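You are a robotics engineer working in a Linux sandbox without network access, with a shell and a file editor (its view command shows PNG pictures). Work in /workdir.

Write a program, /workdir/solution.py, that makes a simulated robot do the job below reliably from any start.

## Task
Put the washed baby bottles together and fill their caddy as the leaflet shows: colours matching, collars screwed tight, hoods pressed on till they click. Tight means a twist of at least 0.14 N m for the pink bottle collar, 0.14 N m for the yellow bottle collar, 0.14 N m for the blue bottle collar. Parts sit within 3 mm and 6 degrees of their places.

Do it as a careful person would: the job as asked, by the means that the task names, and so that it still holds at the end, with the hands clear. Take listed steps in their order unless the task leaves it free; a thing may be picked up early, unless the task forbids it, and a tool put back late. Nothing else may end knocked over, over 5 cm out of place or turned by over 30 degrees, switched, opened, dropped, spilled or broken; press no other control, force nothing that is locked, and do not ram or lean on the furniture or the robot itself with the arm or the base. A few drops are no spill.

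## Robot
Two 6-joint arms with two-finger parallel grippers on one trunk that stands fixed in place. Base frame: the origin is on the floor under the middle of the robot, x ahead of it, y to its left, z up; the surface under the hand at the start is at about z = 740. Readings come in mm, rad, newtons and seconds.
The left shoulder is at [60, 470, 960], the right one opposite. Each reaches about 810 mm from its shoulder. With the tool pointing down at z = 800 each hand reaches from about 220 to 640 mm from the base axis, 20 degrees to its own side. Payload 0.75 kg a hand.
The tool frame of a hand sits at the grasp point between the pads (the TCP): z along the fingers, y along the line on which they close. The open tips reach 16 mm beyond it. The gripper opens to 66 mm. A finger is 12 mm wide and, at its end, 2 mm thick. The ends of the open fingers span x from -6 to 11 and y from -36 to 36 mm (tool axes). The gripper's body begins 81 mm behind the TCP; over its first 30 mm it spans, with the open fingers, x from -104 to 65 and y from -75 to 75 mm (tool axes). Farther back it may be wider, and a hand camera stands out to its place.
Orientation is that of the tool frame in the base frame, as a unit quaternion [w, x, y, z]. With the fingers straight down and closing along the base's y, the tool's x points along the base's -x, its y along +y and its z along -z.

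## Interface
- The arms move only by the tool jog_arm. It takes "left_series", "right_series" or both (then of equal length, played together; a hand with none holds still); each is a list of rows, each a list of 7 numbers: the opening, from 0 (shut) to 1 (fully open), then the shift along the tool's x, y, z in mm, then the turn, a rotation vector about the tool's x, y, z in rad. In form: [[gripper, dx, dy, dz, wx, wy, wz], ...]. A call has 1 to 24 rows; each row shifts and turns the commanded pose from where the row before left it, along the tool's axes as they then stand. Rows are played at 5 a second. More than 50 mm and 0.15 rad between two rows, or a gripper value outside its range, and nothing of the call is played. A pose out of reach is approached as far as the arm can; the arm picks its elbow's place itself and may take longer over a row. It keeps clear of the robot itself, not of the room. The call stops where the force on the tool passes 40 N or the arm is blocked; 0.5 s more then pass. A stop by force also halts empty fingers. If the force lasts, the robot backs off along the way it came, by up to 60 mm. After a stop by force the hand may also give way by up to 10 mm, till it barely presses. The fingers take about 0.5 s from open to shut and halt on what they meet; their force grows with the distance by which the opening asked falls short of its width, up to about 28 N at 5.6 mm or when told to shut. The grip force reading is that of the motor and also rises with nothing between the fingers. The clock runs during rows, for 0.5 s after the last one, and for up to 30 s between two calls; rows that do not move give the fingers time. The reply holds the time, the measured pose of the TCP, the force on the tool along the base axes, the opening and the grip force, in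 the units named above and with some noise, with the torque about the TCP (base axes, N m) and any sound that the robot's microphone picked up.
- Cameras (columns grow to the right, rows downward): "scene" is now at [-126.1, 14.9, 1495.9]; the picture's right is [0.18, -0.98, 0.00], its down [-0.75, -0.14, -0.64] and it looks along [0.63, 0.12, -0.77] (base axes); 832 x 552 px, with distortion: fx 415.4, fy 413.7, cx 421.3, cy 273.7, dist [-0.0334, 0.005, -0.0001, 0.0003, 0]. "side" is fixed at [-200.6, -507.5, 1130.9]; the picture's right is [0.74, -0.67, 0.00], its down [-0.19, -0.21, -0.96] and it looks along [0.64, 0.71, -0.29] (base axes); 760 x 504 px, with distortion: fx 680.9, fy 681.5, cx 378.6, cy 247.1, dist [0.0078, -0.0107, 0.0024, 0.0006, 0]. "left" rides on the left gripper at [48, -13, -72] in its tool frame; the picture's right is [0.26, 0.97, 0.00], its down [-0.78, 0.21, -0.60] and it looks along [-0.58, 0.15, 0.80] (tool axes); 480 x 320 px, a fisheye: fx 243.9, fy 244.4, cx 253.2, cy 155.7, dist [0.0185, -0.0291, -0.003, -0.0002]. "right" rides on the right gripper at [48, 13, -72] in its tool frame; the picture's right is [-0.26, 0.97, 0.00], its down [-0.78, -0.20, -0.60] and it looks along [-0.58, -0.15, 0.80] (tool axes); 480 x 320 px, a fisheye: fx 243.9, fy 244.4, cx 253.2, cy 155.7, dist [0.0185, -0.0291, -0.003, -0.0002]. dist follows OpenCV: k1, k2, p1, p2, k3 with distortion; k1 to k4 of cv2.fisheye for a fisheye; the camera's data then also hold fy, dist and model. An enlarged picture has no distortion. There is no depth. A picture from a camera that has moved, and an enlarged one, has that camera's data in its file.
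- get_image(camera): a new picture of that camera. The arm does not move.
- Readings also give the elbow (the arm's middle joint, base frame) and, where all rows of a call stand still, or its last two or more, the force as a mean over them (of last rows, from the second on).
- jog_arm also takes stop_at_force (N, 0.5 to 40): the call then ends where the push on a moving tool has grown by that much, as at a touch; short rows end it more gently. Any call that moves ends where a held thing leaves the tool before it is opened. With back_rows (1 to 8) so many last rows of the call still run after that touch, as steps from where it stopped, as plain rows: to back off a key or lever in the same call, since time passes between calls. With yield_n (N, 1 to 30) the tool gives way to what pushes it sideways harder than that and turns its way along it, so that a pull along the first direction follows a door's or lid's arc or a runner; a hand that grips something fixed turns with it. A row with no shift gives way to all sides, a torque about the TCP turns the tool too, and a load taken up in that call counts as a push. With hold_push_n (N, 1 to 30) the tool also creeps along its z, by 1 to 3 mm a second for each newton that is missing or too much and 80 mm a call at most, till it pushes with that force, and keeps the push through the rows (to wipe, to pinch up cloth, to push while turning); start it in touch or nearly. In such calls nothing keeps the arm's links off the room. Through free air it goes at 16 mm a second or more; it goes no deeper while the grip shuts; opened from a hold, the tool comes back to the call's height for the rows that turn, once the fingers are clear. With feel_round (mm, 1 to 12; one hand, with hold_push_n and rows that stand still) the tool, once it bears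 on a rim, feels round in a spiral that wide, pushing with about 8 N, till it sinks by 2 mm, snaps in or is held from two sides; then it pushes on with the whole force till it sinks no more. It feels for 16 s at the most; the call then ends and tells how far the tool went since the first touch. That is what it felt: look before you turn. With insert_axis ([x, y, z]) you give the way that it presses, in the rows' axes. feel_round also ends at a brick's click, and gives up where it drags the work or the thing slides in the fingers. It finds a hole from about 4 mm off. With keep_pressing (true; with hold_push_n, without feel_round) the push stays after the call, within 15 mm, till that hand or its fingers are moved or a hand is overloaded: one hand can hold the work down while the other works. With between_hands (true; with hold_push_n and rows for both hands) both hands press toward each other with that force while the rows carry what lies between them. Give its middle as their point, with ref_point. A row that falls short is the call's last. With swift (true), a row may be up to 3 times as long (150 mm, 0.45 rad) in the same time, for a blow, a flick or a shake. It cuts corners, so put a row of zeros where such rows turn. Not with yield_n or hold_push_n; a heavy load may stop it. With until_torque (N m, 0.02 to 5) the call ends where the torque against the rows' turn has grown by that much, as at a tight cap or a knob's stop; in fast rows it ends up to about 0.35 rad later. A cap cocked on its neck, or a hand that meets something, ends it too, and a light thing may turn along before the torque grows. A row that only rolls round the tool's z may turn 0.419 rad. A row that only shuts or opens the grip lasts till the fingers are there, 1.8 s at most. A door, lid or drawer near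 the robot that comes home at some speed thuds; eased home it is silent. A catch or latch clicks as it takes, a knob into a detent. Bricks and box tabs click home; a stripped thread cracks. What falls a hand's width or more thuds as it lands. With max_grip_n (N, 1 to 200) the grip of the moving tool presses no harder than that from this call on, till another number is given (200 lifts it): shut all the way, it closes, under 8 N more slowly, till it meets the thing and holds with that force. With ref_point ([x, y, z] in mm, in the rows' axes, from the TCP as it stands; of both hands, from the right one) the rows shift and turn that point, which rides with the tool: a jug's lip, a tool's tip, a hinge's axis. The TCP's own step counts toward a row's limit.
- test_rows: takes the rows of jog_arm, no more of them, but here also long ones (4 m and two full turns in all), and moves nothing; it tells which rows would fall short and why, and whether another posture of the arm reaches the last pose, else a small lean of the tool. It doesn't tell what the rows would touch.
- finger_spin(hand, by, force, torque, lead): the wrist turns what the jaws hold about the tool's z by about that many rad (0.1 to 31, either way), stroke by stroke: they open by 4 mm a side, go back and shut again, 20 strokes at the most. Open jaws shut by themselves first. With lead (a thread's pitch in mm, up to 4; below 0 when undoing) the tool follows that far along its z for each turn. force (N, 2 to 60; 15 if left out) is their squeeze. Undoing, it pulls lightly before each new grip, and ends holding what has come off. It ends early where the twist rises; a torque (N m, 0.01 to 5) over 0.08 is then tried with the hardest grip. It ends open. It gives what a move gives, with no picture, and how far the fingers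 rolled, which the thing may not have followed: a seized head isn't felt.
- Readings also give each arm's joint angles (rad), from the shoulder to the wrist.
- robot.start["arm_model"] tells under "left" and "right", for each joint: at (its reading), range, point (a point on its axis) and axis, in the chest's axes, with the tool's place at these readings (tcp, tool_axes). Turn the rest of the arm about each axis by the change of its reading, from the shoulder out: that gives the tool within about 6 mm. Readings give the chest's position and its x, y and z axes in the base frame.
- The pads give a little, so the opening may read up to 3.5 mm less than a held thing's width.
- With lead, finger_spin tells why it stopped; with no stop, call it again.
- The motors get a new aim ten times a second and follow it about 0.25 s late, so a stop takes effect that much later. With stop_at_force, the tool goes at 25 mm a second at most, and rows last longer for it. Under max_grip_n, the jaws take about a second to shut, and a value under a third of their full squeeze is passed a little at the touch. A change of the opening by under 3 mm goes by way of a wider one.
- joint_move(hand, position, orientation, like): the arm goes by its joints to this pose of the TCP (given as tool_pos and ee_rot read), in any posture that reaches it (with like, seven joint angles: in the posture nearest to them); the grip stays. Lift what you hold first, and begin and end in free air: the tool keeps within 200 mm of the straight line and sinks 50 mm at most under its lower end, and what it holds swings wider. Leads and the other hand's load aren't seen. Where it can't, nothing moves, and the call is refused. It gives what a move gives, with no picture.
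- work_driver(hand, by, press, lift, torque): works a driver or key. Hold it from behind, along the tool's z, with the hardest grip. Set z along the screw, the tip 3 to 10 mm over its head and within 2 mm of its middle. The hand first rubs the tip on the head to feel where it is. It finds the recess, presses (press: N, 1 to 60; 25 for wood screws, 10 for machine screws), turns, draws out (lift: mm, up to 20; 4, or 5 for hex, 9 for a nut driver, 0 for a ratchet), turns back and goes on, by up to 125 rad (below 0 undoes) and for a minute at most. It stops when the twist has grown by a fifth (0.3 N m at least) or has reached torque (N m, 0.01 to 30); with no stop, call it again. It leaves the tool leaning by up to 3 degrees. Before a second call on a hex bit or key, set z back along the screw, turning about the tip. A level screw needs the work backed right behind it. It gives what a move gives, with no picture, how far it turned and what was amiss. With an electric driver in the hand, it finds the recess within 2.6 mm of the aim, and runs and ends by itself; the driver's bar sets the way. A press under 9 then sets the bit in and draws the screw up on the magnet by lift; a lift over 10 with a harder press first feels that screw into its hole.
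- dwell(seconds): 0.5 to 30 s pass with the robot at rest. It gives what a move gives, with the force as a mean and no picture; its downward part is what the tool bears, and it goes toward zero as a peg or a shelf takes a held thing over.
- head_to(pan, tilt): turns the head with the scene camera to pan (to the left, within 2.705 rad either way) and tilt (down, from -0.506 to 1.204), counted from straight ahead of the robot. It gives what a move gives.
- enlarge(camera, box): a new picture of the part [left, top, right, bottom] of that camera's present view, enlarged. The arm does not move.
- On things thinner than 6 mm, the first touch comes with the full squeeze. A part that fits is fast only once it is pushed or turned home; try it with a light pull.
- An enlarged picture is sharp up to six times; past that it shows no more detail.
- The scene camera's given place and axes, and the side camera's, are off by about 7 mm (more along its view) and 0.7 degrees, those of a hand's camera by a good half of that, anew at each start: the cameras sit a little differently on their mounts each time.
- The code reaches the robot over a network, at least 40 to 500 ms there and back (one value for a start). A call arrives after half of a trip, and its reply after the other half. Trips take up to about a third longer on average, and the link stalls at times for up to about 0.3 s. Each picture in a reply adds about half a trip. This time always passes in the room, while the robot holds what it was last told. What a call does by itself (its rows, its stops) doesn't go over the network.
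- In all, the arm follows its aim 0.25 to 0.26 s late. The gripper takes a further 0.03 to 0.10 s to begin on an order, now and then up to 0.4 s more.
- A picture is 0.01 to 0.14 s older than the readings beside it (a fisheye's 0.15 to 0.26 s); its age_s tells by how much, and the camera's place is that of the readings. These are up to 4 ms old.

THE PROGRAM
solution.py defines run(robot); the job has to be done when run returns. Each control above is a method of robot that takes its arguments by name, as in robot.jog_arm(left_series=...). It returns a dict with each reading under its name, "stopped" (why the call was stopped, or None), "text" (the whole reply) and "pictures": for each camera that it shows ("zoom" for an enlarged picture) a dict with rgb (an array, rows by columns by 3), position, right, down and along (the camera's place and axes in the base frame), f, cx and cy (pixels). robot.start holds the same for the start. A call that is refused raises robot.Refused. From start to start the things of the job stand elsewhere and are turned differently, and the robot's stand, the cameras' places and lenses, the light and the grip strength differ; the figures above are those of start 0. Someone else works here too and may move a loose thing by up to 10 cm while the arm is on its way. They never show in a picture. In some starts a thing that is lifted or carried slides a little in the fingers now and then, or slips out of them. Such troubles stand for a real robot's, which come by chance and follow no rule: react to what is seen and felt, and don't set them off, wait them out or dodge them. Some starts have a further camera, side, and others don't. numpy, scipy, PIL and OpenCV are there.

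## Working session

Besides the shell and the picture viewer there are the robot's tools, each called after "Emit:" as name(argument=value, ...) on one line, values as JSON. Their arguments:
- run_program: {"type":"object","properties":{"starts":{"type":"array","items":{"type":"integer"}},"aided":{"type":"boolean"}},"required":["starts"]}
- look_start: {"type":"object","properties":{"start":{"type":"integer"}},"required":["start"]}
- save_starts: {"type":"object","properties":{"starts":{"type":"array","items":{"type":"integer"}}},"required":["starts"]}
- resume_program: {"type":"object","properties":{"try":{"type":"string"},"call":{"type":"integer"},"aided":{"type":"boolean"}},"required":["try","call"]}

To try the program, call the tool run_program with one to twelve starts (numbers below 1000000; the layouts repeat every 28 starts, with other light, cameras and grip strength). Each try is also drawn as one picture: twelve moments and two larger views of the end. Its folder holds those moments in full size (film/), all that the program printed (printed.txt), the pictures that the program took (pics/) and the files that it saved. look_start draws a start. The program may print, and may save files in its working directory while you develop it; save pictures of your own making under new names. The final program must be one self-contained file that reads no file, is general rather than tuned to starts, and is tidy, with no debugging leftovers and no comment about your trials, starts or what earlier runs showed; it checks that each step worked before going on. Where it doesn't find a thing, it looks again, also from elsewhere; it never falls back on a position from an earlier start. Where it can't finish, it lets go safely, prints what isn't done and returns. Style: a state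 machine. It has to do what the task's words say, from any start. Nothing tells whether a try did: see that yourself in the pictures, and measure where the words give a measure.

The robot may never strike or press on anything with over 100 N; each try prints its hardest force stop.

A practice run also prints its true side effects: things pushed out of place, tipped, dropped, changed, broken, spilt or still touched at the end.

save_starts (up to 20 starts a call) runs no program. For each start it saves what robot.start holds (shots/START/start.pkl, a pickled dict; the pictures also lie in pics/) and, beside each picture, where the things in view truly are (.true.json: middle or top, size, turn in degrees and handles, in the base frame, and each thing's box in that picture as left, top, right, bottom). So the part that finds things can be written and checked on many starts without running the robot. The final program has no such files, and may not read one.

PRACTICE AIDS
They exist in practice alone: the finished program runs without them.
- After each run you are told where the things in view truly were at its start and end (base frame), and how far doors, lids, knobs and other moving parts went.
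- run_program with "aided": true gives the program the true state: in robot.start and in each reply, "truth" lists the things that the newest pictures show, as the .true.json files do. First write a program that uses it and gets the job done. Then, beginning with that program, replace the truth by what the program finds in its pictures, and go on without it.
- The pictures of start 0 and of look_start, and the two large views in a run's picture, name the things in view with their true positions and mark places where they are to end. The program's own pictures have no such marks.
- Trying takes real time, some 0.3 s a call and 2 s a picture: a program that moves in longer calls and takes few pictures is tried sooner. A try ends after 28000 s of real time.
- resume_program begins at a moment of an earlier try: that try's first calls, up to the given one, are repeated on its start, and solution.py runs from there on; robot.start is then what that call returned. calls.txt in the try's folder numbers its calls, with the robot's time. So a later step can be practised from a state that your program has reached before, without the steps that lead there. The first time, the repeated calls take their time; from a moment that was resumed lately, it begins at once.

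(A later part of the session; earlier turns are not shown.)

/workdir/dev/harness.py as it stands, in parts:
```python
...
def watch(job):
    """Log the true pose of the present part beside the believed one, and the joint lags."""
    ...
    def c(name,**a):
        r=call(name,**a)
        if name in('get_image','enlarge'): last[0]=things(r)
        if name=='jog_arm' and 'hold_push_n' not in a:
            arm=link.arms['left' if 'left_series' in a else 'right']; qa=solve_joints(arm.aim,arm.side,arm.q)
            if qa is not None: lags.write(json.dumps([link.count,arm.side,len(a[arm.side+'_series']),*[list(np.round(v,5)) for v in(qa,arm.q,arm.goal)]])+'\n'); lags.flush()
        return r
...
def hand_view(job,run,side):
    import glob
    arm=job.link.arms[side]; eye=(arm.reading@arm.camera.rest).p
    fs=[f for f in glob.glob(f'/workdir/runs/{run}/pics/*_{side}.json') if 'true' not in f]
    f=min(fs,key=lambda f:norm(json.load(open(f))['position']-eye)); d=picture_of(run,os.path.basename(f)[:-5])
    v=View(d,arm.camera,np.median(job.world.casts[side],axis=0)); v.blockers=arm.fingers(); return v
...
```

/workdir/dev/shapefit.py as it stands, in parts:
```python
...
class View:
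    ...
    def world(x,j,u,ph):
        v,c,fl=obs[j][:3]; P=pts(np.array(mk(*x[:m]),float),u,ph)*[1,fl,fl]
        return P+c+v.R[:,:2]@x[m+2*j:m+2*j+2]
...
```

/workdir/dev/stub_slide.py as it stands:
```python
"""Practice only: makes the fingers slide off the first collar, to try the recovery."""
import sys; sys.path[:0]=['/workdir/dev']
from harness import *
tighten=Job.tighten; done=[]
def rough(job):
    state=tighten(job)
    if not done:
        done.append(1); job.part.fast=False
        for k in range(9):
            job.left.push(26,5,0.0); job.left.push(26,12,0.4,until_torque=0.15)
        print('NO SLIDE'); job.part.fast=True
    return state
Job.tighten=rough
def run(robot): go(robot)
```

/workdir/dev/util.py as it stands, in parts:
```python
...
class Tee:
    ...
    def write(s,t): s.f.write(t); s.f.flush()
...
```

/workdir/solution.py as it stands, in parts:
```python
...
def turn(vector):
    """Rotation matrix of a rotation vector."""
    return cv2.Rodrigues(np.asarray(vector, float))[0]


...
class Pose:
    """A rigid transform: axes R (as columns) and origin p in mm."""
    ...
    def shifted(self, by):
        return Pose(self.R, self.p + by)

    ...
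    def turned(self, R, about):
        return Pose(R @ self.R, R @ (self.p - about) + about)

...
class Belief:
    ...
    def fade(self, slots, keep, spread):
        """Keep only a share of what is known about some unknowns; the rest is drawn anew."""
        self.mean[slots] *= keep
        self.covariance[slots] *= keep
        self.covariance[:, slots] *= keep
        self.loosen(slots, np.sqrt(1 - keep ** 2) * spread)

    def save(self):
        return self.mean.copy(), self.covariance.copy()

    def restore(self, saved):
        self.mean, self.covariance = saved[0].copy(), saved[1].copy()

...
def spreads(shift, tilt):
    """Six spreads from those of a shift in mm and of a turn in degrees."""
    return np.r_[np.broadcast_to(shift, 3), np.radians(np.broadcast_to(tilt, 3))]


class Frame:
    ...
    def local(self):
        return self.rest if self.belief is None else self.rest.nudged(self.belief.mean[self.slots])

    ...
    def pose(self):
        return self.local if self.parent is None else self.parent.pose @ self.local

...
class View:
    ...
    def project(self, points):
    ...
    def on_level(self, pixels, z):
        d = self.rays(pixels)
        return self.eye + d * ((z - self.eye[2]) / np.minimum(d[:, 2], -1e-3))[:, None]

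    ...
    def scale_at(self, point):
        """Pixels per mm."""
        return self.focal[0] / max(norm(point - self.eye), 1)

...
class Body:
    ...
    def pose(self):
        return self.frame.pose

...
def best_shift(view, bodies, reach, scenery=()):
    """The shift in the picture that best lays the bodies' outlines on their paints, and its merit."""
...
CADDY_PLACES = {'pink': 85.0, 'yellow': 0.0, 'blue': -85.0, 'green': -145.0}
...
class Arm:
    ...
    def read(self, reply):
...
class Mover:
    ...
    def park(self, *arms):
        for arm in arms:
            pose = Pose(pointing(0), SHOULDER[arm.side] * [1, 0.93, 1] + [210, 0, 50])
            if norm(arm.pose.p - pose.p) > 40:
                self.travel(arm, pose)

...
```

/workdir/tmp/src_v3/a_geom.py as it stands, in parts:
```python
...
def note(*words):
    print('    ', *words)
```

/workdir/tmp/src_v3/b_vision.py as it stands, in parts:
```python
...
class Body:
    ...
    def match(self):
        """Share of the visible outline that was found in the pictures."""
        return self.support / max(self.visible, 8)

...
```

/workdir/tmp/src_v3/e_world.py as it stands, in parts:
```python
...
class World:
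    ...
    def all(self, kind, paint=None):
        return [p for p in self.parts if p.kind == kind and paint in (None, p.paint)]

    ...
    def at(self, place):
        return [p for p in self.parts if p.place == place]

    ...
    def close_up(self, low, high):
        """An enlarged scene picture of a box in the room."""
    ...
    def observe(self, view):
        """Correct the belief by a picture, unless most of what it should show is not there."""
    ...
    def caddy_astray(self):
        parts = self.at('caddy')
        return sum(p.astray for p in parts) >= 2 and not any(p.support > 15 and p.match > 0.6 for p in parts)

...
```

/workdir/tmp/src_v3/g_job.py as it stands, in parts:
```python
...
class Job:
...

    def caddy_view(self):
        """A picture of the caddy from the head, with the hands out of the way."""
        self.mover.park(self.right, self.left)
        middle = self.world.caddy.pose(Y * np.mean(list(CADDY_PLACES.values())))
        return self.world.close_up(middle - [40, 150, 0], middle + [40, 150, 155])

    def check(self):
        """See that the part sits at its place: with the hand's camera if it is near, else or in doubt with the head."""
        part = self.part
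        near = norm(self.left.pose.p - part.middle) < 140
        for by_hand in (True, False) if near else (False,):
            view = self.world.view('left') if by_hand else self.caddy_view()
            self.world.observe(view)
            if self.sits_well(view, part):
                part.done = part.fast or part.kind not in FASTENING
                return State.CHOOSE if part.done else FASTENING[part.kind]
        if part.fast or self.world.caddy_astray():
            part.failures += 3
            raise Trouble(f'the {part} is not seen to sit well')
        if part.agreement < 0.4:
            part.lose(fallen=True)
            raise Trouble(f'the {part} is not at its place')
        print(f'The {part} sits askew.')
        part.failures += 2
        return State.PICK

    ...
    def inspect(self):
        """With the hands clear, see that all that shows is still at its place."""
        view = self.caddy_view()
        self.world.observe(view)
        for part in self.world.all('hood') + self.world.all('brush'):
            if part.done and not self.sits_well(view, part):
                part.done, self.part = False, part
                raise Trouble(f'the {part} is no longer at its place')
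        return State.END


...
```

```bash
cd /workdir; cat src/e_world.py
```

```text
from d_arm import *


# ------------------------------------------------------------ finding things

LIKE_PAINTS = (('pink',), ('blue',), ('yellow', 'orange'), ('green',))
ON_PLATES = ('bottle', 'brush', 'cup', 'tube')


def resting(kind, degrees, azimuth=0.0, level=TABLE):
    """The pose of a part at rest on a level, at an angle from upright."""
    tilt, (r, z) = np.radians(degrees), SHAPES[kind].profile.T
    return Pose(turn(Z * azimuth) @ turn(Y * tilt), Z * (level + (r * np.sin(tilt) - z * np.cos(tilt)).max()))


def resting_poses(kind, fallen):
    """Groups of poses in which a part may be found: as it is laid out and, if it may have fallen, all others."""
    groups = [[resting(kind, 180 if kind == 'bottle' else 0, 0, TABLE + PLATE)]] if kind in ON_PLATES else []
    for degrees in RESTING_TILTS[kind] if fallen else () if groups else (0,):
        azimuths = np.radians(range(0, 360 if degrees % 180 else 1, 15))
        groups.append([resting(kind, degrees, azimuth) for azimuth in azimuths])
    return groups


def covered(view, body, grow=1.15):
    """The pixels that a body covers, as a mask."""
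    mask = np.zeros(view.rgb.shape[:2], np.uint8)
    phi = np.linspace(0, 2 * np.pi, 16, endpoint=False)
    rings = [body.pose(np.column_stack([grow * r * np.cos(phi), grow * r * np.sin(phi), z + 0 * phi]))
             for r, z in body.shape.profile]
    for pair in zip(rings, rings[1:]):
        pixels = np.clip(view.project(np.vstack(pair)), -5000, 5000)
        cv2.fillConvexPoly(mask, cv2.convexHull(np.round(pixels).astype(np.int32)), 1)
    return mask


def merit_of(body):
    return body.match * body.support ** 0.25


def trial_fit(view, body, spread, scenery, reach=10):
    """Fit a body by itself, with the camera held fixed."""
    frame = body.frame
    frame.belief = Belief()
    frame.slots = frame.belief.add(spread)
    fit(frame.belief, [view], [body], (reach, max(reach // 2, 4), 3, 2), scenery)
    return body


def resting_fits(view, pixel, kind, paint, fallen, scenery):
    """Bodies of a kind that rest where a pixel points and that fit the picture."""
    shape, fits = SHAPES[kind], []
    for poses in resting_poses(kind, fallen):
        guesses = []
        for pose in poses:
            middle = pose(Z * MIDDLES[kind])
            spot = view.on_level(pixel, middle[2])[0]
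            body, scale = Body(shape, paint, Frame(pose.shifted(spot - middle))), view.scale_at(spot)
            hiding = list(scenery)
            if kind == 'brush' and len(poses) == 1:
                hiding.append(Body(SHAPES['socket'], 'white', Frame(Pose(), body.frame)))
            reach = max(1.2 * shape.radius, 18) if len(poses) == 1 else 0.7 * shape.bound
            shift, merit = best_shift(view, [body], int(np.clip(reach * scale, 5, 150)), hiding)
            body.frame.rest = pose.shifted(view.on_level(pixel + shift, middle[2])[0] - middle)
            guesses.append((merit, body, scale, hiding))
        for merit, body, scale, hiding in sorted(guesses, key=lambda guess: -guess[0])[:5]:
            if merit > 0.2:
                trial_fit(view, body, spreads((8, 8, 0.3), (0, 0, 10)), hiding, int(np.clip(4 * scale, 4, 10)))
                if fallen and 0.3 < body.match < 0.8:
                    leaning = trial_fit(view, Body(shape, paint, Frame(body.pose)), spreads((6, 6, 4), 10), hiding)
                    body = leaning if leaning.match > body.match + 0.15 else body
                if body.match > 0.45 and body.support * 3 / scale > 2 * shape.radius and within_reach(body.middle):
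                    fits.append(body)
    return fits


def within_reach(spot):
    return 200 < spot[0] < 715 and min(norm((spot - shoulder)[:2]) for shoulder in SHOULDER.values()) < 780


def detect(view, wanted, known):
    """Bodies like the wanted parts in a picture, besides the known ones: a list of (kind, body)."""
    found = []
    for paints in LIKE_PAINTS:
        looks = sorted({(part.kind, part.paint, part.fallen) for part in wanted if part.paint in paints})
        if not looks:
            continue
        mask = (np.max([view.share(paint) for paint in paints], axis=0) > 0.5).astype(np.uint8)
        mask = cv2.morphologyEx(mask, cv2.MORPH_CLOSE, np.ones((3, 3), np.uint8))
        for body in known:
            mask &= 1 - covered(view, body)
        attempts = 0
        while attempts < 4 + 4 * len(looks):
            depth = cv2.distanceTransform(mask, cv2.DIST_L2, 3)
            v, u = np.unravel_index(depth.argmax(), depth.shape)
            pixel = np.array([u, v], float)
            spot = view.on_level(pixel, TABLE + 25)[0]
            scale = view.scale_at(spot)
            if depth[v, u] < max(2.5 * scale, 1.5):
                break
            cv2.circle(mask, (int(u), int(v)), int(depth[v, u] + 6 * scale) + 1, 0, -1)
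            if within_reach(spot):
                attempts += 1
                trials = [(look[0], body) for look in looks for body in resting_fits(view, pixel, *look, known)]
                if trials:
                    found.append(max(trials, key=lambda trial: merit_of(trial[1])))
                    mask &= 1 - covered(view, found[-1][1])
    return found


# ------------------------------------------------------------ what is known

IN_HAND = spreads((1.5, 0.5, 1.5), (1, 3, 1))


class Part(Body):
    """A part of the set. Its place is 'lost', 'table', 'hand' or 'caddy'.

    surveyed: the head has seen it at this place. fallen: it may lie in any way.
    level: how high it should sit on its base by now. fast: it is tight, or has clicked.
    failures, missed: how often work on it went wrong, and how often it was searched for in vain.
    ways_tried: how the hands have tried to take it from this place.
    """

    def __init__(self, kind, paint, belief):
        super().__init__(SHAPES[kind], paint, Frame(Pose(), None, belief, belief.add(np.zeros(6))))
        self.kind, self.place = kind, 'lost'
        self.points = shape_points(self.shape)
        self.surveyed = self.fallen = self.fast = self.done = False
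        self.level = self.start_level = THREAD_START if kind == 'collar' else SEATS.get(kind)
        self.failures, self.missed, self.ways_tried = 0, 0, []

    def __str__(self):
        return self.kind if self.kind in ('teat', 'brush') else f'{self.paint} {self.kind}'

    @property
    def holder(self):
        return self.frame.parent if self.place == 'hand' else None

    @property
    def astray(self):
        """Whether the last picture should have shown the part, and did not."""
        return self.visible - self.blind > 25 and self.agreement < 0.3

    def put(self, place, pose, spread, parent=None):
        """From now on the part is about at this pose, and rides with the parent frame."""
        self.place, self.frame.parent = place, parent
        self.surveyed, self.missed, self.ways_tried = False, 0, []
        self.frame.rest = pose if parent is None else parent.pose.inv() @ pose
        self.frame.belief.fade(self.frame.slots, 0.0, spread)

    def lose(self, fallen=False):
        self.put('lost', self.pose, np.zeros(6))
        self.fallen |= fallen

    def loosen(self, shift, tilt=0.0):
        self.frame.belief.loosen(self.frame.slots, spreads(shift, tilt))


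class World:
    """The parts, and the looking that keeps their places and the arms' errors up to date."""

    def __init__(self, link):
        self.link, self.belief = link, link.belief
        names = [(kind, colour) for kind in ('cup', 'bottle', 'collar', 'hood') for colour in COLOURS]
        names += [('teat', 'orange')] * len(COLOURS) + [('tube', 'green'), ('brush', 'green')]
        self.parts = [Part(kind, paint, self.belief) for kind, paint in names]
        self.fixtures, self.plates = [], []
        self.caddy = Frame(Pose(), None, self.belief, self.belief.add(np.zeros(6)))
        self.head = self.belief.add(spreads((5, 5, 9), 0.6))
        self.casts = {camera: [] for camera in ('scene', *link.arms)}
        self.overview = None

    def all(self, kind, paint=None):
        return [p for p in self.parts if p.kind == kind and paint in (None, p.paint)]

    def part(self, kind, paint=None):
        return self.all(kind, paint)[0]

    def at(self, place):
        return [p for p in self.parts if p.place == place]

    @property
    def located(self):
        return [p for p in self.parts if p.place != 'lost']

    def clearance(self, points, ignore=(), extra=()):
        """The least distance of points from what stands on the table, as far as 40 mm."""
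        low, high = points.min(0), points.max(0)
        gaps = [40.0]
        for body in (*self.located, *self.fixtures, *self.plates, *extra):
            if body not in ignore and not isinstance(body.frame.parent, Arm):
                middle = body.middle
                if norm(middle - np.clip(middle, low, high)) < body.shape.bound + 40:
                    gaps.append(body.distance(points).min())
        return min(gaps)

    # -- pictures

    def view(self, camera, box=None):
        picture = self.link.picture(camera, box)
        cast = table_gains(picture['rgb'])
        if cast is not None:
            self.casts[camera].append(cast)
        gains = np.median(self.casts[camera], axis=0) if self.casts[camera] else 1.0
        arm = self.link.arms.get(camera)
        frame = arm.camera if arm else Frame(Pose(), Frame(given_pose(picture)), self.belief, self.head)
        view = View(picture, frame, gains)
        for other in self.link.arms.values():
            view.blockers += other.fingers() + ([] if other is arm else other.bulk())
        return view

    def turn_head(self, toward):
        way = toward - given_pose(self.link.robot.start['pictures']['scene']).p
        self.link.call('head_to', pan=float(np.arctan2(way[1], way[0])), tilt=float(np.arctan2(-way[2], norm(way[:2]))))
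        self.belief.fade(self.head, 0.97, spreads((5, 5, 9), 0.6))
        self.overview = self.view('scene')

    def close_up(self, low, high):
        """An enlarged scene picture of a box in the room."""
        pixels = self.overview.project(box_points(low, high, 1000))
        middle, half = (pixels.min(0) + pixels.max(0)) / 2, np.ptp(pixels, axis=0) / 2
        size = self.overview.size
        half = size * np.clip((half / size).max(), 1 / 12, 1 / 2)
        middle = np.clip(middle, half, size - half)
        return self.view('scene', [*(middle - half), *(middle + half)])

    # -- keeping track

    def calibrate_camera(self, arm):
        """Find how a hand camera sits on its mount from the open fingers."""
        view = self.view(arm.side)
        view.blockers = []
        fit(self.belief, [view], arm.fingers()[:2], (25, 18, 12, 8, 5, 3, 2, 2))

    def observe(self, view):
        """Correct the belief by a picture, unless most of what it should show is not there."""
        for part in self.located:
            part.loosen((0.05, 0.05, 0))
            part.visible = part.support = part.blind = 0
        bodies = [p for p in self.located if view.shows(view.project(p.middle), -40)[0]]
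        scenery = [*self.fixtures, *self.located]
        prior = align(self.belief, view, bodies, scenery)
        fit(self.belief, [view], bodies, scenery=scenery, prior=prior)
        if sum(p.astray for p in bodies) > sum(p.match > 0.5 for p in bodies):
            self.belief.restore(prior)

    def refit(self, view, part):
        """Try other ways in which a part may sit where it is. Take one that fits clearly better, and tell so."""
        others = [body for body in (*self.located, *self.fixtures) if body is not part]
        local, parent = part.frame.local, part.frame.parent
        if part.place == 'table':
            pixel = view.project(part.pose(Z * MIDDLES[part.kind]))[0]
            trials = resting_fits(view, pixel, part.kind, part.paint, part.fallen, others)
            spread = spreads(3, 3) if part.fallen else spreads((3, 3, 0.3), 0)
        else:
            if part.place == 'hand':
                down, spread = parent.pose.R.T @ -Z * [1, 0, 1], IN_HAND
                poses = [local.shifted(slide * down) for slide in (-12, -6, 0, 4, 8, 12, 17, 23, 29, 35)]
                poses += [local.turned(turn(Y * np.radians(tip)), Z * 8).shifted(slide * down)
                          for slide in (0, 8) for tip in (12, -12, 28, -28)]
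            else:
                spread = spreads((1.5, 1.5, 2), 4)
                poses = [local.shifted(Z * rise) for rise in (0, 6, 14, 28)]
                poses += [local.turned(turn(0.3 * axis), local.p).shifted(Z * rise)
                          for axis in (X, Y, -X, -Y) for rise in (5, 14)]
            trials = [trial_fit(view, Body(part.shape, part.paint, Frame(pose, Frame(parent.pose))), 2 * spread, others)
                      for pose in poses]
        best = max(trials, key=merit_of, default=None)
        note('refit', part, round(part.match, 2), best and round(best.match, 2))
        if best is None or best.match < max(part.match + (0.05 if part.fallen else 0.15), 0.4):
            return False
        part.put(part.place, best.pose, spread, parent)
        self.observe(view)
        return True

    def survey(self, bands=(450, 170, -110)):
        """Look over the table with the head; what is no longer where it was counts as lost. Gives the pictures."""
        views = [self.close_up((250, y - 170, TABLE), (700, y + 170, TABLE + 60)) for y in bands]
        for view in views:
            self.observe(view)
            if self.caddy_astray():
                self.find_caddy()
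                self.observe(view)
            for part in self.at('table'):
                part.surveyed |= part.match > 0.5
                if part.surveyed and part.astray:
                    note('astray', part, part.visible, part.blind, part.support)
                    part.lose()
        return views

    def search(self, views):
        """Find lost parts in pictures."""
        for _ in range(2):
            found = [f for view in views for f in detect(view, self.at('lost'), [*self.located, *self.fixtures])]
            for kind, body in sorted(found, key=lambda f: -merit_of(f[1])):
                free = all(norm((p.middle - body.middle)[:2]) > 0.8 * (p.shape.radius + body.shape.radius)
                           for p in self.located if p.place != 'hand')
                for part in [p for p in self.at('lost') if free and (p.kind, p.paint) == (kind, body.paint)][:1]:
                    part.put('table', body.pose, spreads((30, 30, 3 if part.fallen else 0.3), (0, 0, 10)))
                    note('found', part, part.middle.round(), part.pose.z.round(2), round(body.match, 2))
                    if kind in ('brush', 'bottle') and not part.fallen:
                        self.add_fixture(part)
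            self.join_cups()
            if not found:
                return
            fit(self.belief, views, self.located, (3, 2, 2), self.fixtures)

    # -- the drying board and the caddy

    def add_fixture(self, part):
        """Note the peg or the socket that a part stands on."""
        foot = part.pose.inv() @ Pose(None, [*part.pose.p[:2], TABLE + PLATE])
        shape = SHAPES['socket' if part.kind == 'brush' else 'peg']
        self.fixtures.append(Body(shape, 'white', Frame(foot, part.frame)))

    def leave_fixtures(self, part):
        for fixture in self.fixtures:
            if fixture.frame.parent is part.frame:
                fixture.frame = Frame(fixture.pose)

    def join_cups(self):
        """Once two cups are found, tie all of them to the caddy's frame."""
        cups = self.all('cup') + self.all('tube')
        seen = [cup for cup in cups if cup.place == 'table']
        if len(seen) >= 2:
            way, middle = np.polyfit([CADDY_PLACES[cup.paint] for cup in seen], [cup.pose.p for cup in seen], 1)
            self.caddy.rest = Pose(swing(Y, way * [1, 1, 0]), middle)
            self.belief.fade(self.caddy.slots, 0.0, spreads((30, 30, 0.3), (0, 0, 3)))
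            for cup in cups:
                pose = self.caddy.pose @ Pose(None, Y * CADDY_PLACES[cup.paint])
                cup.put('caddy', pose, spreads((0.3, 0.6, 0.1), 0), self.caddy)
            self.plates = [Body(SHAPES['plate'], None, Frame(Pose(None, [0, y, -PLATE]), self.caddy))
                           for y in np.linspace(-130, 90, 6)]

    def shake_caddy(self):
        """Allow for a small shift of the caddy after it was touched."""
        self.belief.loosen(self.caddy.slots, spreads((1, 1, 0), (0, 0, 0.3)))

    def caddy_astray(self):
        parts = self.at('caddy')
        return sum(p.astray for p in parts) >= 2 and not any(p.support > 15 and p.match > 0.6 for p in parts)

    def find_caddy(self):
        """Find the caddy anew, with what stands in it."""
        was, trials = self.caddy.pose, []
        view = self.close_up(was.p - [170, 270, 0], was.p + [170, 270, 130])
        self.belief.fade(self.caddy.slots, 0.0, spreads((5, 5, 0.3), (0, 0, 5)))
        for yaw in np.radians(range(-40, 41, 8)):
            self.caddy.rest = was.turned(turn(Z * yaw), was.p)
            shift, merit = best_shift(view, self.at('caddy'), int(125 * view.scale_at(was.p)))
            trials.append((merit, Pose(self.caddy.rest.R, view.on_level(view.project(was.p) + shift, was.p[2])[0])))
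        self.caddy.rest = max(trials, key=lambda trial: trial[0])[1]
        self.observe(view)
        note('caddy', self.caddy.pose.p.round())
        if self.caddy_astray():
            self.caddy.rest = was
```

```bash
cd /workdir && sed -n '672,730p' runs/029_start112/log.txt | grep -v -E 'CHECKPOINT|^   #' | cut -c1-200; echo ...; sed -n '955,975p' runs/029_start112/log.txt | grep -v -E 'CHECKPOINT|^   #' | cut -c1-200; grep -n 'stopped' runs/029_start112/log.txt | grep -v torque | cut -c1-220
```

```text
NO SLIDE
     == RELEASE yellow collar
     == CHECK yellow collar
  look351 0.7s ycup0.2 bcup0.3 ybot0.6 bbot0.4 pcol0.9 ycol0.2 bcol0.9 phoo0.6 yhoo1.0 bhoo1.0 otea0.3
  truth caddy [517.0, 195.0, 854.0] tilt 0 vs 0 err [-14.9  -3.9  -0.9] rel [-16.5   0.1  -0.6] m0.22  ('yaws', [-16.0, 157.0])
     refit yellow collar 0.22 0.43
  look351 0.6s ycup0.2 bcup0.2 ybot0.5 bbot0.4 pcol1.0 ycol0.5 bcol0.8 phoo0.7 yhoo1.0 bhoo1.0 otea0.1 otea0.3
  truth caddy [517.0, 195.0, 854.0] tilt 0 vs 25 err [-5.5 -2.4  4.3] rel [-7.1  1.5  4.6] m0.48  ('yaws', [-16.0, 157.0])
     sits [  4.8   0.8 100.1] 24.6 0.58
  look353 1.2s pcup0.1 ycup0.1 bcup0.2 pbot0.1 ybot0.4 bbot0.6 ycol0.2 bcol0.9 otea0.2 otea0.3 otea0.1 gtub0.7
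  truth caddy [517.0, 195.0, 854.0] tilt 0 vs 25 err [-5.5 -2.4  4.3] rel [3.8 1.2 4.2] m0.20  ('yaws', [-16.0, 157.0])
     refit yellow collar 0.2 0.84
  look353 0.9s pcup0.1 ycup0.1 bcup0.2 pbot0.0 ybot0.4 bbot0.6 ycol0.9 bcol0.9 otea0.3 otea0.3 otea0.1 gtub0.7
  truth caddy [517.0, 195.0, 854.0] tilt 0 vs 1 err [-7.8 -7.5  9.9] rel [ 1.2 -3.3  9.8] m0.89  ('yaws', [-16.0, 157.0])
     sits [  6.4  -2.9 104.7] 1.4 0.99
CHECK: the yellow collar is not seen to sit well
     == RECOVER yellow collar
     == CHOOSE yellow collar
  look357 0.5s pcup0.2 ycup0.2 pbot0.1 ybot0.4 ycol0.8 otea0.4 otea0.2 gbru1.0
  truth caddy [517.0, 195.0, 854.0] tilt 0 vs 1 err [-7.8 -7.5  9.9] rel [ 6.6 -3.3  9.9] m0.81  ('yaws', [-16.0, 157.0])
  look357 1.1s pcup0.1 ycup0.2 bcup0.4 pbot0.1 ybot0.5 bbot0.6 pcol0.9 ycol0.9 bcol0.9 otea0.4 otea0.4 otea0.2 gtub0.9 gbru1.0
  truth caddy [517.0, 195.0, 854.0] tilt 0 vs 1 err [-7.8 -7.5  9.8] rel [-6.8 -3.4  9.9] m0.88  ('yaws', [-16.0, 157.0])
  look357 0.9s ycup0.3 bcup0.5 ybot0.6 bbot0.6 pcol0.9 ycol0.9 bcol0.9 phoo1.0 yhoo1.0 bhoo1.0 otea0.4 otea0.4 gtub0.8
  truth caddy [517.0, 195.0, 854.0] tilt 0 vs 1 err [-7.7 -7.5  9.7] rel [-9.4 -3.4 10.3] m0.89  ('yaws', [-16.0, 157.0])
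     == CHECK yellow collar
  look358 0.9s pcup0.1 ycup0.1 bcup0.2 pbot0.0 ybot0.4 bbot0.6 ycol0.9 bcol0.9 otea0.2 otea0.3 otea0.1 gtub0.7
  truth caddy [517.0, 195.0, 854.0] tilt 0 vs 1 err [-7.7 -7.5  9.7] rel [ 1.3 -3.3  9.7] m0.86  ('yaws', [-16.0, 157.0])
     sits [  6.5  -2.8 104.5] 1.4 0.98
CHECK: the yellow collar is not seen to sit well
     == RECOVER yellow collar
     == CHOOSE yellow collar
  look362 0.7s pcup0.1 ycup0.2 pbot0.2 ybot0.4 ycol0.8 otea0.4 otea0.2 gbru1.0
  truth caddy [517.0, 195.0, 854.0] tilt 0 vs 1 err [-7.7 -7.5  9.7] rel [ 6.7 -3.3  9.8] m0.85  ('yaws', [-16.0, 157.0])
  look362 1.4s pcup0.1 ycup0.2 bcup0.4 pbot0.1 ybot0.6 bbot0.6 pcol1.0 ycol0.9 bcol0.9 otea0.4 otea0.5 otea0.2 gtub0.9 gbru1.0
  truth caddy [517.0, 195.0, 854.0] tilt 0 vs 1 err [-7.6 -7.4  9.7] rel [-6.7 -3.3  9.7] m0.87  ('yaws', [-16.0, 157.0])
  look362 1.0s ycup0.3 bcup0.5 ybot0.5 bbot0.6 pcol0.9 ycol0.9 bcol0.9 phoo1.0 yhoo1.0 bhoo1.0 otea0.5 otea0.5 gtub0.8
  truth caddy [517.0, 195.0, 854.0] tilt 0 vs 1 err [-7.6 -7.4  9.6] rel [-9.2 -3.4 10.2] m0.89  ('yaws', [-16.0, 157.0])
     == CHECK yellow collar
  look363 1.6s pcup0.1 ycup0.1 bcup0.2 pbot0.1 ybot0.4 bbot0.6 ycol0.8 bcol0.9 otea0.2 otea0.4 otea0.1 gtub0.7
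  truth caddy [517.0, 195.0, 854.0] tilt 0 vs 1 err [-7.6 -7.4  9.6] rel [ 1.4 -3.2  9.6] m0.82  ('yaws', [-16.0, 157.0])
     sits [  6.6  -2.8 104.4] 1.4 0.98
CHECK: the yellow collar is not seen to sit well
     == RECOVER yellow collar
     == CHOOSE yellow collar
  look367 0.6s pcup0.1 ycup0.2 pbot0.1 ybot0.4 ycol0.8 otea0.4 otea0.2 gbru1.0
...
  look486 0.3s pcol0.9 phoo1.0 yhoo0.9
  truth table [396.0, 0.0, 751.0] tilt 0 vs 0 err [ 2.1 -3.1 -0.2] rel [-0.3  0.3  0.6] m0.88  
     miss [-0.6 -1.4 -0.7] 0.2
  look489 0.3s bcup0.5 bbot0.7 pcol0.8 phoo0.9 yhoo0.9 gtub0.6
  truth hand [395.0, 1.0, 809.0] tilt 0 vs 0 err [ 2.6 -4.1 -0. ] rel [ 0.2 -0.7  0.8] m0.79 (array([-1. , -0.1, 20.7]), array([-0.,  0., -1.])) 
     == CARRY pink collar
     == PLACE pink collar
  look492 0.3s pcup0.3 pbot0.1 pcol0.8 otea0.1 gbru0.9
  truth hand [503.0, 281.0, 920.0] tilt 0 vs 0 err [ 2.3 -2.7 -0.1] rel [25.5 -0.6 -0.3] m0.84 (array([-0.9, -0. , 20.7]), array([-0., -0., -1.])) 
PLACE: the caddy is not where it was
     == RECOVER pink collar
```

```bash
cd /workdir; python3 - <<'EOF'
import re,glob,numpy as np
for pat in ('runs/024_*/log.txt','runs/027_*/log.txt','runs/029_start112/log.txt','runs/029_start51/log.txt'):
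    V=[]
    for f in glob.glob(pat):
        st=None; after=False
        for l in open(f):
            if 'NO SLIDE' in l: after=True
            m=re.match(r'\s+== (\w+)',l)
            if m: st=m[1]
            if l.startswith('  look') and st in('CHOOSE','INSPECT') and (after or '029' not in pat):
                c=[float(v) for v in re.findall(r'cup([\d.]+)',l)]
                if len(c)>=2: V.append(np.mean(c))
    print(pat,len(V),np.percentile(V,[0,1,5,25,50,75,95]).round(2))
EOF
grep -n -A42 '^class Belief' src/*.py | cut -d- -f3- | cut -c1-130; grep -n -A8 'def agreement' src/b_vision.py; grep -n -A22 '^def align' src/b_vision.py; grep -n -A22 '^def best_shift' src/b_vision.py
```

```text
runs/024_*/log.txt 328 [0.45 0.51 0.63 0.8  0.9  0.93 1.  ]
runs/027_*/log.txt 198 [0.45 0.53 0.6  0.7  0.9  0.93 1.  ]
runs/029_start112/log.txt 76 [0.15 0.15 0.15 0.25 0.32 0.4  0.71]
runs/029_start51/log.txt 48 [0.05 0.05 0.05 0.2  0.77 0.83 0.89]
src/b_vision.py:6:class Belief:
    """One joint Gaussian over all unknowns: errors of arms and cameras, and the places of things."""

    def __init__(self):
        self.mean, self.covariance = np.zeros(0), np.zeros((0, 0))

    def add(self, spread):
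        slots = len(self.mean) + np.arange(len(spread))
        self.mean = np.r_[self.mean, np.zeros(len(spread))]
        self.covariance = np.pad(self.covariance, (0, len(spread)))
        self.loosen(slots, spread)
        return slots

    def loosen(self, slots, spread):
        self.covariance[slots, slots] += np.square(spread)

    def fade(self, slots, keep, spread):
        """Keep only a share of what is known about some unknowns; the rest is drawn anew."""
        self.mean[slots] *= keep
        self.covariance[slots] *= keep
        self.covariance[:, slots] *= keep
        self.loosen(slots, np.sqrt(1 - keep ** 2) * spread)

    def save(self):
        return self.mean.copy(), self.covariance.copy()

    def restore(self, saved):
        self.mean, self.covariance = saved[0].copy(), saved[1].copy()

    def correct(self, prior, rows, gaps, weights, width):
        """Start from a saved prior and close the gaps, with little heed to those well beyond `width`."""
        mean, covariance = prior
        used = np.flatnonzero(np.abs(rows).max(0) > 1e-7)
        J, P = rows[:, used], covariance[:, used]
        gaps = gaps + J @ (self.mean - mean)[used]
        for share in (1.0, 0.6, 0.4, 0.3, 0.3):
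            rest = gaps - J @ (self.mean - mean)[used]
            weight = weights / (1 + (rest / (share * width)) ** 2) ** 2
            A = J.T @ (weight[:, None] * J)
            gain = P @ np.linalg.inv(np.eye(len(used)) + A @ P[used])
            self.mean = mean + gain @ (J.T @ (weight * gaps))
        covariance = covariance - gain @ A @ P.T
        self.covariance = (covariance + covariance.T) / 2
313:    def agreement(self):
314-        """The same, leaving out where there is no contrast to be had or something dark is in the way."""
315-        return self.support / max(self.visible - self.blind, 8)
316-
317-    def distance(self, points):
318-        """How far points are from the cylinder round the body."""
319-        local = self.pose.inv()(points)
320-        out = np.hypot(local[:, 0], local[:, 1]) - self.shape.radius
321-        over = np.maximum(local[:, 2] - self.shape.height, -local[:, 2])
423:def align(belief, view, bodies, scenery=()):
424-    """Bring the bodies roughly onto their paints, first all together, then each by itself."""
425-    prior = belief.save()
426-    bodies = [b for b in bodies if view.shows(view.project(b.middle), -10)[0]]
427-    for together in (True, False):
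428-        rows = [pixel_rows(belief, view, b, np.tile(b.middle, (2, 1)), np.eye(2)) for b in bodies]
429-        doubt = np.array([np.sqrt(np.linalg.eigvalsh(J @ belief.covariance @ J.T)[-1]) for J in rows])
430-        if not bodies or (np.median(doubt) < 8 if together else doubt.max() < 2):
431-            continue
432-        if together:
433-            shift, merit = best_shift(view, bodies, int(min(3 * np.median(doubt), 70)), scenery)
434-            found = [(np.mean(rows, axis=0), shift, merit)] if merit > 0.1 else []
435-        else:
436-            found = [(J, *best_shift(view, [b], int(np.clip(3 * d + 3, 6, 70)), [*bodies, *scenery]))
437-                     for b, J, d in zip(bodies, rows, doubt)]
438-            found = [f for f in found if f[2] > 0.3]
439-        if found:
440-            rows, shifts, merits = zip(*found)
441-            belief.correct(prior, np.vstack(rows), np.concatenate(shifts), np.repeat(merits, 2) / 4,
442-                           500 if together else max(4 * doubt.max(), 20))
443-    return prior
444-
445-
393:def best_shift(view, bodies, reach, scenery=()):
394-    """The shift in the picture that best lays the bodies' outlines on their paints, and its merit."""
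395-    stride = max(1, round(reach / 30))
396-    total, count = 0, 0
397-    offsets = np.arange(-reach, reach + 1, stride)
398-    for body in bodies:
399-        _, pixel, normal, outline, white = visible_contour(view, body, [*bodies, *scenery], 5)
400-        use = outline & ~white
401-        depth = np.clip(0.1 * body.shape.radius * view.scale_at(body.middle), 2, 5)
402-        share = np.pad(view.share(body.paint), reach + 8)
403-        for centre, way in zip(pixel[use], normal[use]):
404-            for sign, worth in ((1, 1.0), (-1, -0.8)):
405-                u, v = np.round(centre - sign * depth * way).astype(int) + 8
406-                total = total + worth * share[v:v + 2 * reach + 1:stride, u:u + 2 * reach + 1:stride]
407-        count += use.sum()
408-    if count < 6:
409-        return np.zeros(2), 0.0
410-    merit = total / count
411-    far = (offsets ** 2 + offsets[:, None] ** 2) / reach ** 2
412-    v, u = np.unravel_index((merit - 0.12 * far).argmax(), merit.shape)
413-    return np.array([offsets[u], offsets[v]], float), float(merit[v, u])
414-
415-
```

```bash
cd /workdir && grep -n -i -E 'stopped|blocked|passed' runs/029_start112/log.txt | grep -v 'the torque grew' | cut -c1-200 | head -3; sed -n '640,671p' runs/029_start112/log.txt | grep -E '^   #' | sed -E "s/'hold_push_n'/P/; s/'until_torque'/T/" | cut -c1-150 | tail -8; python3 - <<'EOF'
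def edit(f,*pairs):
    s=open(f).read()
    for a,b in pairs:
        assert s.count(a)==1,(f,a,s.count(a)); s=s.replace(a,b)
    open(f,'w').write(s)
s=open('src/e_world.py').read()
edit('src/e_world.py',
('''            self.observe(view)
            if self.caddy_astray():
                self.find_caddy()
                self.observe(view)
            for part in self.at('table'):''','''            self.watch(view)
            for part in self.at('table'):'''),
('''    def refit(self, view, part):''','''    def watch(self, view):
        """Observe a picture from the head, and follow the caddy if it has been moved."""
        self.observe(view)
        if self.caddy_match() < 0.5:
            self.find_caddy()
            self.observe(view)

    def refit(self, view, part):'''),
('''                spread = spreads((1.5, 1.5, 2), 4)
                poses = [local.shifted(Z * rise) for rise in (0, 6, 14, 28)]
                poses += [local.turned(turn(0.3 * axis), local.p).shifted(Z * rise)
                          for axis in (X, Y, -X, -Y) for rise in (5, 14)]
''','''                spread = spreads((1.5, 1.5, 2), 4)
                poses = [Pose(None, Z * (part.level + rise)) for rise in (0, 6, 14, 28)]
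                poses += [Pose(turn(0.3 * axis), Z * (part.level + rise))
                          for axis in (X, Y, -X, -Y) for rise in (5, 14)]
'''),
(s[s.index("    def caddy_astray(self):"):],'''    def caddy_astray(self):
        """Whether the last picture should have shown the caddy, and showed none of it."""
        parts = self.at('caddy')
        return sum(p.astray for p in parts) >= 2 and not any(p.support > 15 and p.match > 0.6 for p in parts)

    def caddy_match(self):
        """How well the caddy, with what stands in it, agreed with the last picture; 1 if little of it showed."""
        parts = self.at('caddy')
        shown = sum(p.visible - p.blind for p in parts)
        return sum(p.support for p in parts) / shown if shown > 60 else 1.0

    def find_caddy(self):
        """Look for the caddy round its last place, and take a new place if it fits clearly better."""
        was, trials = self.caddy.pose, []
        view = self.close_up(was.p - [170, 270, 0], was.p + [170, 270, 130])
        self.observe(view)
        match, rest, saved = self.caddy_match(), self.caddy.rest, self.belief.save()
        self.belief.fade(self.caddy.slots, 0.0, spreads((5, 5, 0.3), (0, 0, 5)))
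        for yaw in np.radians(range(-40, 41, 5)):
            self.caddy.rest = was.turned(turn(Z * yaw), was.p)
            shift, merit = best_shift(view, self.at('caddy'), int(125 * view.scale_at(was.p)))
            trials.append((merit, Pose(self.caddy.rest.R, view.on_level(view.project(was.p) + shift, was.p[2])[0])))
        self.caddy.rest = max(trials, key=lambda trial: trial[0])[1]
        self.observe(view)
        note('caddy', was.p.round(), self.caddy.pose.p.round(), round(match, 2), round(self.caddy_match(), 2))
        if self.caddy_match() < match + 0.15:
            self.caddy.rest = rest
            self.belief.restore(saved)
'''))
edit('src/g_job.py',
('''            view = self.world.view('left') if by_hand else self.caddy_view()
            self.world.observe(view)
''','''            view = self.hand_view() if by_hand else self.caddy_view()
'''),
('''    def caddy_view(self):
        """A picture of the caddy from the head, with the hands out of the way."""
        self.mover.park(self.right, self.left)
        middle = self.world.caddy.pose(Y * np.mean(list(CADDY_PLACES.values())))
        return self.world.close_up(middle - [40, 150, 0], middle + [40, 150, 155])
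''','''    def hand_view(self):
        """An observed picture from the left hand."""
        view = self.world.view('left')
        self.world.observe(view)
        return view

    def caddy_view(self):
        """An observed picture of the caddy from the head, with the hands out of the way."""
        self.mover.park(self.right, self.left)
        middle = self.world.caddy.pose(Y * np.mean(list(CADDY_PLACES.values())))
        view = self.world.close_up(middle - [40, 150, 0], middle + [40, 150, 155])
        self.world.watch(view)
        return view
'''),
('''        view = self.caddy_view()
        self.world.observe(view)
        for part in self.world.all('hood')''','''        view = self.caddy_view()
        for part in self.world.all('hood')'''))
EOF
grep -n 'local' src/e_world.py | sed -n 1,8p; python3 dev/build.py tmp/try.py && python3 -c "
import sys; sys.path.insert(0,'tmp'); import importlib; importlib.import_module('try'); print('builds')"; cp dev/stub_slide.py solution.py
```

```text
661:   #337 t585 jog_a l n13 {'hold_push_n': 26, 'until_torque': 0.15} p[507.6 188.6 882.4] w30.2 g29.1 F[-5.6  3.  -0.8] Mz0.0 stopped in row 4 (left hand): the force on the tool passed its limit at 
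   #340 t590 jog_a l n6 {P: 26} p[522.8 180.2 887.3] w29.2 g29.2 F[-12.7   8.3  26.3] Mz0.08  stops so far: 1, the hardest at 40 N
   #341 t592 jog_a l n13 {P: 26, T: 0.15} p[522.9 179.7 887.8] w29.0 g28.7 F[-0.7  0.3  5.2] Mz-0.03 stopped in row 4 (left hand): the torque grew by 
   #342 t593 jog_a l n6 {P: 26} p[528.5 178.3 888.4] w29.4 g28.8 F[-19.8  11.7  25.8] Mz0.16  stops so far: 1, the hardest at 40 N
   #343 t595 jog_a l n13 {P: 26, T: 0.15} p[528.6 178.  888.9] w29.2 g28.8 F[-3.7  1.6  4.7] Mz-0.01 stopped in row 4 (left hand): the torque grew by 
   #344 t596 jog_a l n6 {P: 26} p[531.9 176.3 889.2] w29.2 g28.7 F[-21.4  13.5  24.9] Mz0.11  stops so far: 1, the hardest at 40 N
   #345 t598 jog_a l n13 {P: 26, T: 0.15} p[534.5 175.7 889.5] w29.2 g29.6 F[-4.8  2.2  4. ] Mz-0.01 stopped in row 4 (left hand): the torque grew by 
   #346 t600 jog_a l n6 {P: 26} p[540.5 173.4 889.5] w29.2 g29.0 F[-18.8  11.7  23.7] Mz0.04  stops so far: 1, the hardest at 40 N
   #347 t601 jog_a l n13 {P: 26, T: 0.15} p[541.4 173.  889.8] w29.0 g28.8 F[-3.6  2.2  3.7] Mz-0.03 stopped in row 4 (left hand): the torque grew by 
258:        local, parent = part.frame.local, part.frame.parent
266:                poses = [local.shifted(slide * down) for slide in (-12, -6, 0, 4, 8, 12, 17, 23, 29, 35)]
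267:                poses += [local.turned(turn(Y * np.radians(tip)), Z * 8).shifted(slide * down)
builds
```

Emit:
run_program(starts=[112,51,105,117], aided=true)

```text
start 112: the program ran to its end; ended at 1302 s after 759 calls; force stops 0; side effects: none; picture: runs/030_start112/film.png
truly, at the start (base frame, mm): pink baby bottle middle [389.0, 485.0, 800.0], turned 87.0 degrees; bottle teat middle [336.0, 269.0, 760.0], turned 117.0 degrees; yellow baby bottle middle [474.0, 481.0, 800.0], turned 157.0 degrees; bottle teat middle [412.0, 178.0, 760.0], turned 99.0 degrees; blue baby bottle middle [304.0, 489.0, 800.0], turned -133.0 degrees; bottle teat middle [368.0, 57.0, 760.0], turned 98.0 degrees; teat brush middle [471.0, 419.0, 805.0], turned 87.0 degrees; pink bottle collar middle [586.0, -64.0, 751.0], turned 81.0 degrees; pink bottle hood middle [454.0, -150.0, 762.0], turned 73.0 degrees; yellow bottle collar middle [285.0, -25.0, 751.0], turned 72.0 degrees; yellow bottle hood middle [583.0, -138.0, 762.0], turned 94.0 degrees; blue bottle collar middle [448.0, -22.0, 751.0], turned 79.0 degrees; blue bottle hood middle [341.0, -157.0, 762.0], turned 74.0 degrees; baby bottle caddy middle [495.0, 175.0, 760.0], turned -90.0 degrees; bottle drying board middle [388.0, 465.0, 765.0], turned -93.0 degrees; juicer lid middle [350.0, -355.0, 782.0], turned 90.0 degrees
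truly, at the end (base frame, mm): pink baby bottle middle [513.0, 285.0, 801.0], turned 64.0 degrees; bottle teat middle [406.0, 282.0, 760.0], turned 160.0 degrees; yellow baby bottle middle [501.0, 201.0, 801.0], turned -99.0 degrees; bottle teat middle [502.0, 201.0, 870.0], turned -33.0 degrees; blue baby bottle middle [485.0, 117.0, 801.0], turned 177.0 degrees; bottle teat middle [486.0, 117.0, 870.0], turned 4.0 degrees; teat brush middle [476.0, 58.0, 806.0], turned 99.0 degrees; pink bottle collar middle [513.0, 285.0, 854.0], turned 159.0 degrees; pink bottle hood middle [513.0, 285.0, 880.0], turned 130.0 degrees; yellow bottle collar middle [501.0, 201.0, 854.0], turned 55.0 degrees; yellow bottle hood middle [501.0, 201.0, 880.0], turned 139.0 degrees; blue bottle collar middle [485.0, 117.0, 854.0], turned 122.0 degrees; blue bottle hood middle [485.0, 117.0, 880.0], turned 113.0 degrees; juicer lid middle [350.0, -355.0, 782.0], turned 90.0 degrees; bottle drying board middle [388.0, 465.0, 765.0], turned -93.0 degrees; juicer motor middle [470.0, -525.0, 802.0], turned -90.0 degrees

start 51: the program ran to its end; ended at 1448 s after 718 calls; force stops 0; side effects: none; picture: runs/030_start51/film.png
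truly, at the start (base frame, mm): pink baby bottle middle [442.0, 481.0, 800.0], turned 100.0 degrees; bottle teat middle [383.0, 273.0, 760.0], turned 95.0 degrees; yellow baby bottle middle [525.0, 495.0, 800.0], turned 170.0 degrees; bottle teat middle [361.0, 184.0, 760.0], turned 123.0 degrees; blue baby bottle middle [358.0, 466.0, 800.0], turned -120.0 degrees; bottle teat middle [404.0, 111.0, 760.0], turned 87.0 degrees; teat brush middle [536.0, 434.0, 805.0], turned 100.0 degrees; pink bottle collar middle [566.0, -24.0, 751.0], turned 123.0 degrees; pink bottle hood middle [397.0, -38.0, 762.0], turned 101.0 degrees; yellow bottle collar middle [303.0, 44.0, 751.0], turned 78.0 degrees; yellow bottle hood middle [680.0, -83.0, 762.0], turned 117.0 degrees; blue bottle collar middle [478.0, -23.0, 751.0], turned 100.0 degrees; blue bottle hood middle [356.0, -123.0, 762.0], turned 74.0 degrees; bottle drying board middle [445.0, 461.0, 765.0], turned -80.0 degrees; baby bottle caddy middle [495.0, 175.0, 760.0], turned -90.0 degrees; juicer lid middle [350.0, -355.0, 782.0], turned 90.0 degrees
truly, at the end (base frame, mm): pink baby bottle middle [543.0, 277.0, 801.0], turned 21.0 degrees; bottle teat middle [528.0, 193.0, 870.0], turned -18.0 degrees; yellow baby bottle middle [529.0, 193.0, 801.0], turned -87.0 degrees; bottle teat middle [543.0, 277.0, 870.0], turned 103.0 degrees; blue baby bottle middle [511.0, 110.0, 801.0], turned 120.0 degrees; bottle teat middle [511.0, 109.0, 870.0], turned -49.0 degrees; teat brush middle [500.0, 51.0, 806.0], turned 122.0 degrees; pink bottle collar middle [543.0, 277.0, 854.0], turned -117.0 degrees; pink bottle hood middle [543.0, 277.0, 880.0], turned 139.0 degrees; yellow bottle collar middle [529.0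, 193.0, 854.0], turned 156.0 degrees; yellow bottle hood middle [529.0, 193.0, 880.0], turned 168.0 degrees; blue bottle collar middle [511.0, 110.0, 854.0], turned 88.0 degrees; blue bottle hood middle [511.0, 110.0, 880.0], turned 112.0 degrees; juicer lid middle [350.0, -355.0, 782.0], turned 90.0 degrees; bottle drying board middle [444.0, 461.0, 765.0], turned -80.0 degrees; juicer motor middle [470.0, -525.0, 802.0], turned -90.0 degrees

start 105: the program ran to its end; ended at 1228 s after 683 calls; force stops 0; side effects: none; picture: runs/030_start105/film.png
truly, at the start (base frame, mm): pink baby bottle middle [525.0, 508.0, 800.0], turned 64.0 degrees; bottle teat middle [292.0, 212.0, 760.0], turned 71.0 degrees; yellow baby bottle middle [602.0, 471.0, 800.0], turned 134.0 degrees; bottle teat middle [402.0, 221.0, 760.0], turned 85.0 degrees; blue baby bottle middle [449.0, 545.0, 800.0], turned -156.0 degrees; bottle teat middle [387.0, 130.0, 760.0], turned 79.0 degrees; teat brush middle [575.0, 415.0, 805.0], turned 64.0 degrees; pink bottle collar middle [618.0, 65.0, 751.0], turned 96.0 degrees; pink bottle hood middle [434.0, -100.0, 762.0], turned 100.0 degrees; yellow bottle collar middle [306.0, -37.0, 751.0], turned 71.0 degrees; yellow bottle hood middle [618.0, -68.0, 762.0], turned 77.0 degrees; blue bottle collar middle [386.0, 42.0, 751.0], turned 82.0 degrees; blue bottle hood middle [348.0, -160.0, 762.0], turned 113.0 degrees; bottle drying board middle [517.0, 490.0, 765.0], turned -116.0 degrees; baby bottle caddy middle [495.0, 175.0, 760.0], turned -90.0 degrees; juicer lid middle [350.0, -355.0, 782.0], turned 90.0 degrees
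truly, at the end (base frame, mm): pink baby bottle middle [496.0, 280.0, 801.0], turned 61.0 degrees; bottle teat middle [496.0, 280.0, 870.0], turned 55.0 degrees; yellow baby bottle middle [496.0, 195.0, 801.0], turned -62.0 degrees; bottle teat middle [496.0, 109.0, 870.0], turned 72.0 degrees; blue baby bottle middle [496.0, 109.0, 801.0], turned -80.0 degrees; bottle teat middle [496.0, 196.0, 870.0], turned 14.0 degrees; teat brush middle [496.0, 50.0, 806.0], turned 106.0 degrees; pink bottle collar middle [496.0, 280.0, 854.0], turned 149.0 degrees; pink bottle hood middle [496.0, 280.0, 880.0], turned 141.0 degrees; yellow bottle collar middle [496.0, 195.0, 854.0], turned 98.0 degrees; yellow bottle hood middle [496.0, 195.0, 880.0], turned 117.0 degrees; blue bottle collar middle [496.0, 109.0, 854.0], turned 166.0 degrees; blue bottle hood middle [496.0, 109.0, 880.0], turned 152.0 degrees; juicer lid middle [350.0, -355.0, 782.0], turned 90.0 degrees; juicer motor middle [470.0, -525.0, 802.0], turned -90.0 degrees; juicer auger middle [400.0, -655.0, 773.0], turned 107.0 degrees

start 117: the program ran to its end; ended at 1232 s after 672 calls; force stops 0; side effects: none; picture: runs/030_start117/film.png
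truly, at the start (base frame, mm): pink baby bottle middle [488.0, 462.0, 800.0], turned 94.0 degrees; bottle teat middle [361.0, 286.0, 760.0], turned 92.0 degrees; yellow baby bottle middle [573.0, 468.0, 800.0], turned 164.0 degrees; bottle teat middle [409.0, 209.0, 760.0], turned 86.0 degrees; blue baby bottle middle [403.0, 457.0, 800.0], turned -126.0 degrees; bottle teat middle [347.0, 90.0, 760.0], turned 102.0 degrees; teat brush middle [577.0, 406.0, 805.0], turned 94.0 degrees; pink bottle collar middle [545.0, -71.0, 751.0], turned 90.0 degrees; pink bottle hood middle [460.0, -123.0, 762.0], turned 113.0 degrees; yellow bottle collar middle [297.0, 15.0, 751.0], turned 85.0 degrees; yellow bottle hood middle [450.0, -22.0, 762.0], turned 84.0 degrees; blue bottle collar middle [379.0, 5.0, 751.0], turned 83.0 degrees; blue bottle hood middle [294.0, -127.0, 762.0], turned 61.0 degrees; bottle drying board middle [490.0, 442.0, 765.0], turned -86.0 degrees; baby bottle caddy middle [495.0, 175.0, 760.0], turned -90.0 degrees; baby bottle leaflet middle [734.0, 132.0, 873.0], turned -91.0 degrees
truly, at the end (base frame, mm): pink baby bottle middle [482.0, 254.0, 801.0], turned -9.0 degrees; bottle teat middle [477.0, 171.0, 870.0], turned 49.0 degrees; yellow baby bottle middle [476.0, 170.0, 801.0], turned -84.0 degrees; bottle teat middle [471.0, 86.0, 870.0], turned 15.0 degrees; blue baby bottle middle [471.0, 85.0, 801.0], turned -171.0 degrees; bottle teat middle [407.0, 254.0, 751.0], turned 87.0 degrees; teat brush middle [467.0, 25.0, 806.0], turned 113.0 degrees; pink bottle collar middle [482.0, 254.0, 854.0], turned -175.0 degrees; pink bottle hood middle [482.0, 254.0, 880.0], turned 164.0 degrees; yellow bottle collar middle [476.0, 170.0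, 854.0], turned 168.0 degrees; yellow bottle hood middle [476.0, 170.0, 880.0], turned 110.0 degrees; blue bottle collar middle [471.0, 85.0, 854.0], turned 126.0 degrees; blue bottle hood middle [471.0, 85.0, 880.0], turned 89.0 degrees; juicer lid middle [350.0, -355.0, 782.0], turned 90.0 degrees; juicer motor middle [470.0, -525.0, 802.0], turned -90.0 degrees; bottle drying board middle [488.0, 443.0, 765.0], turned -86.0 degrees
```

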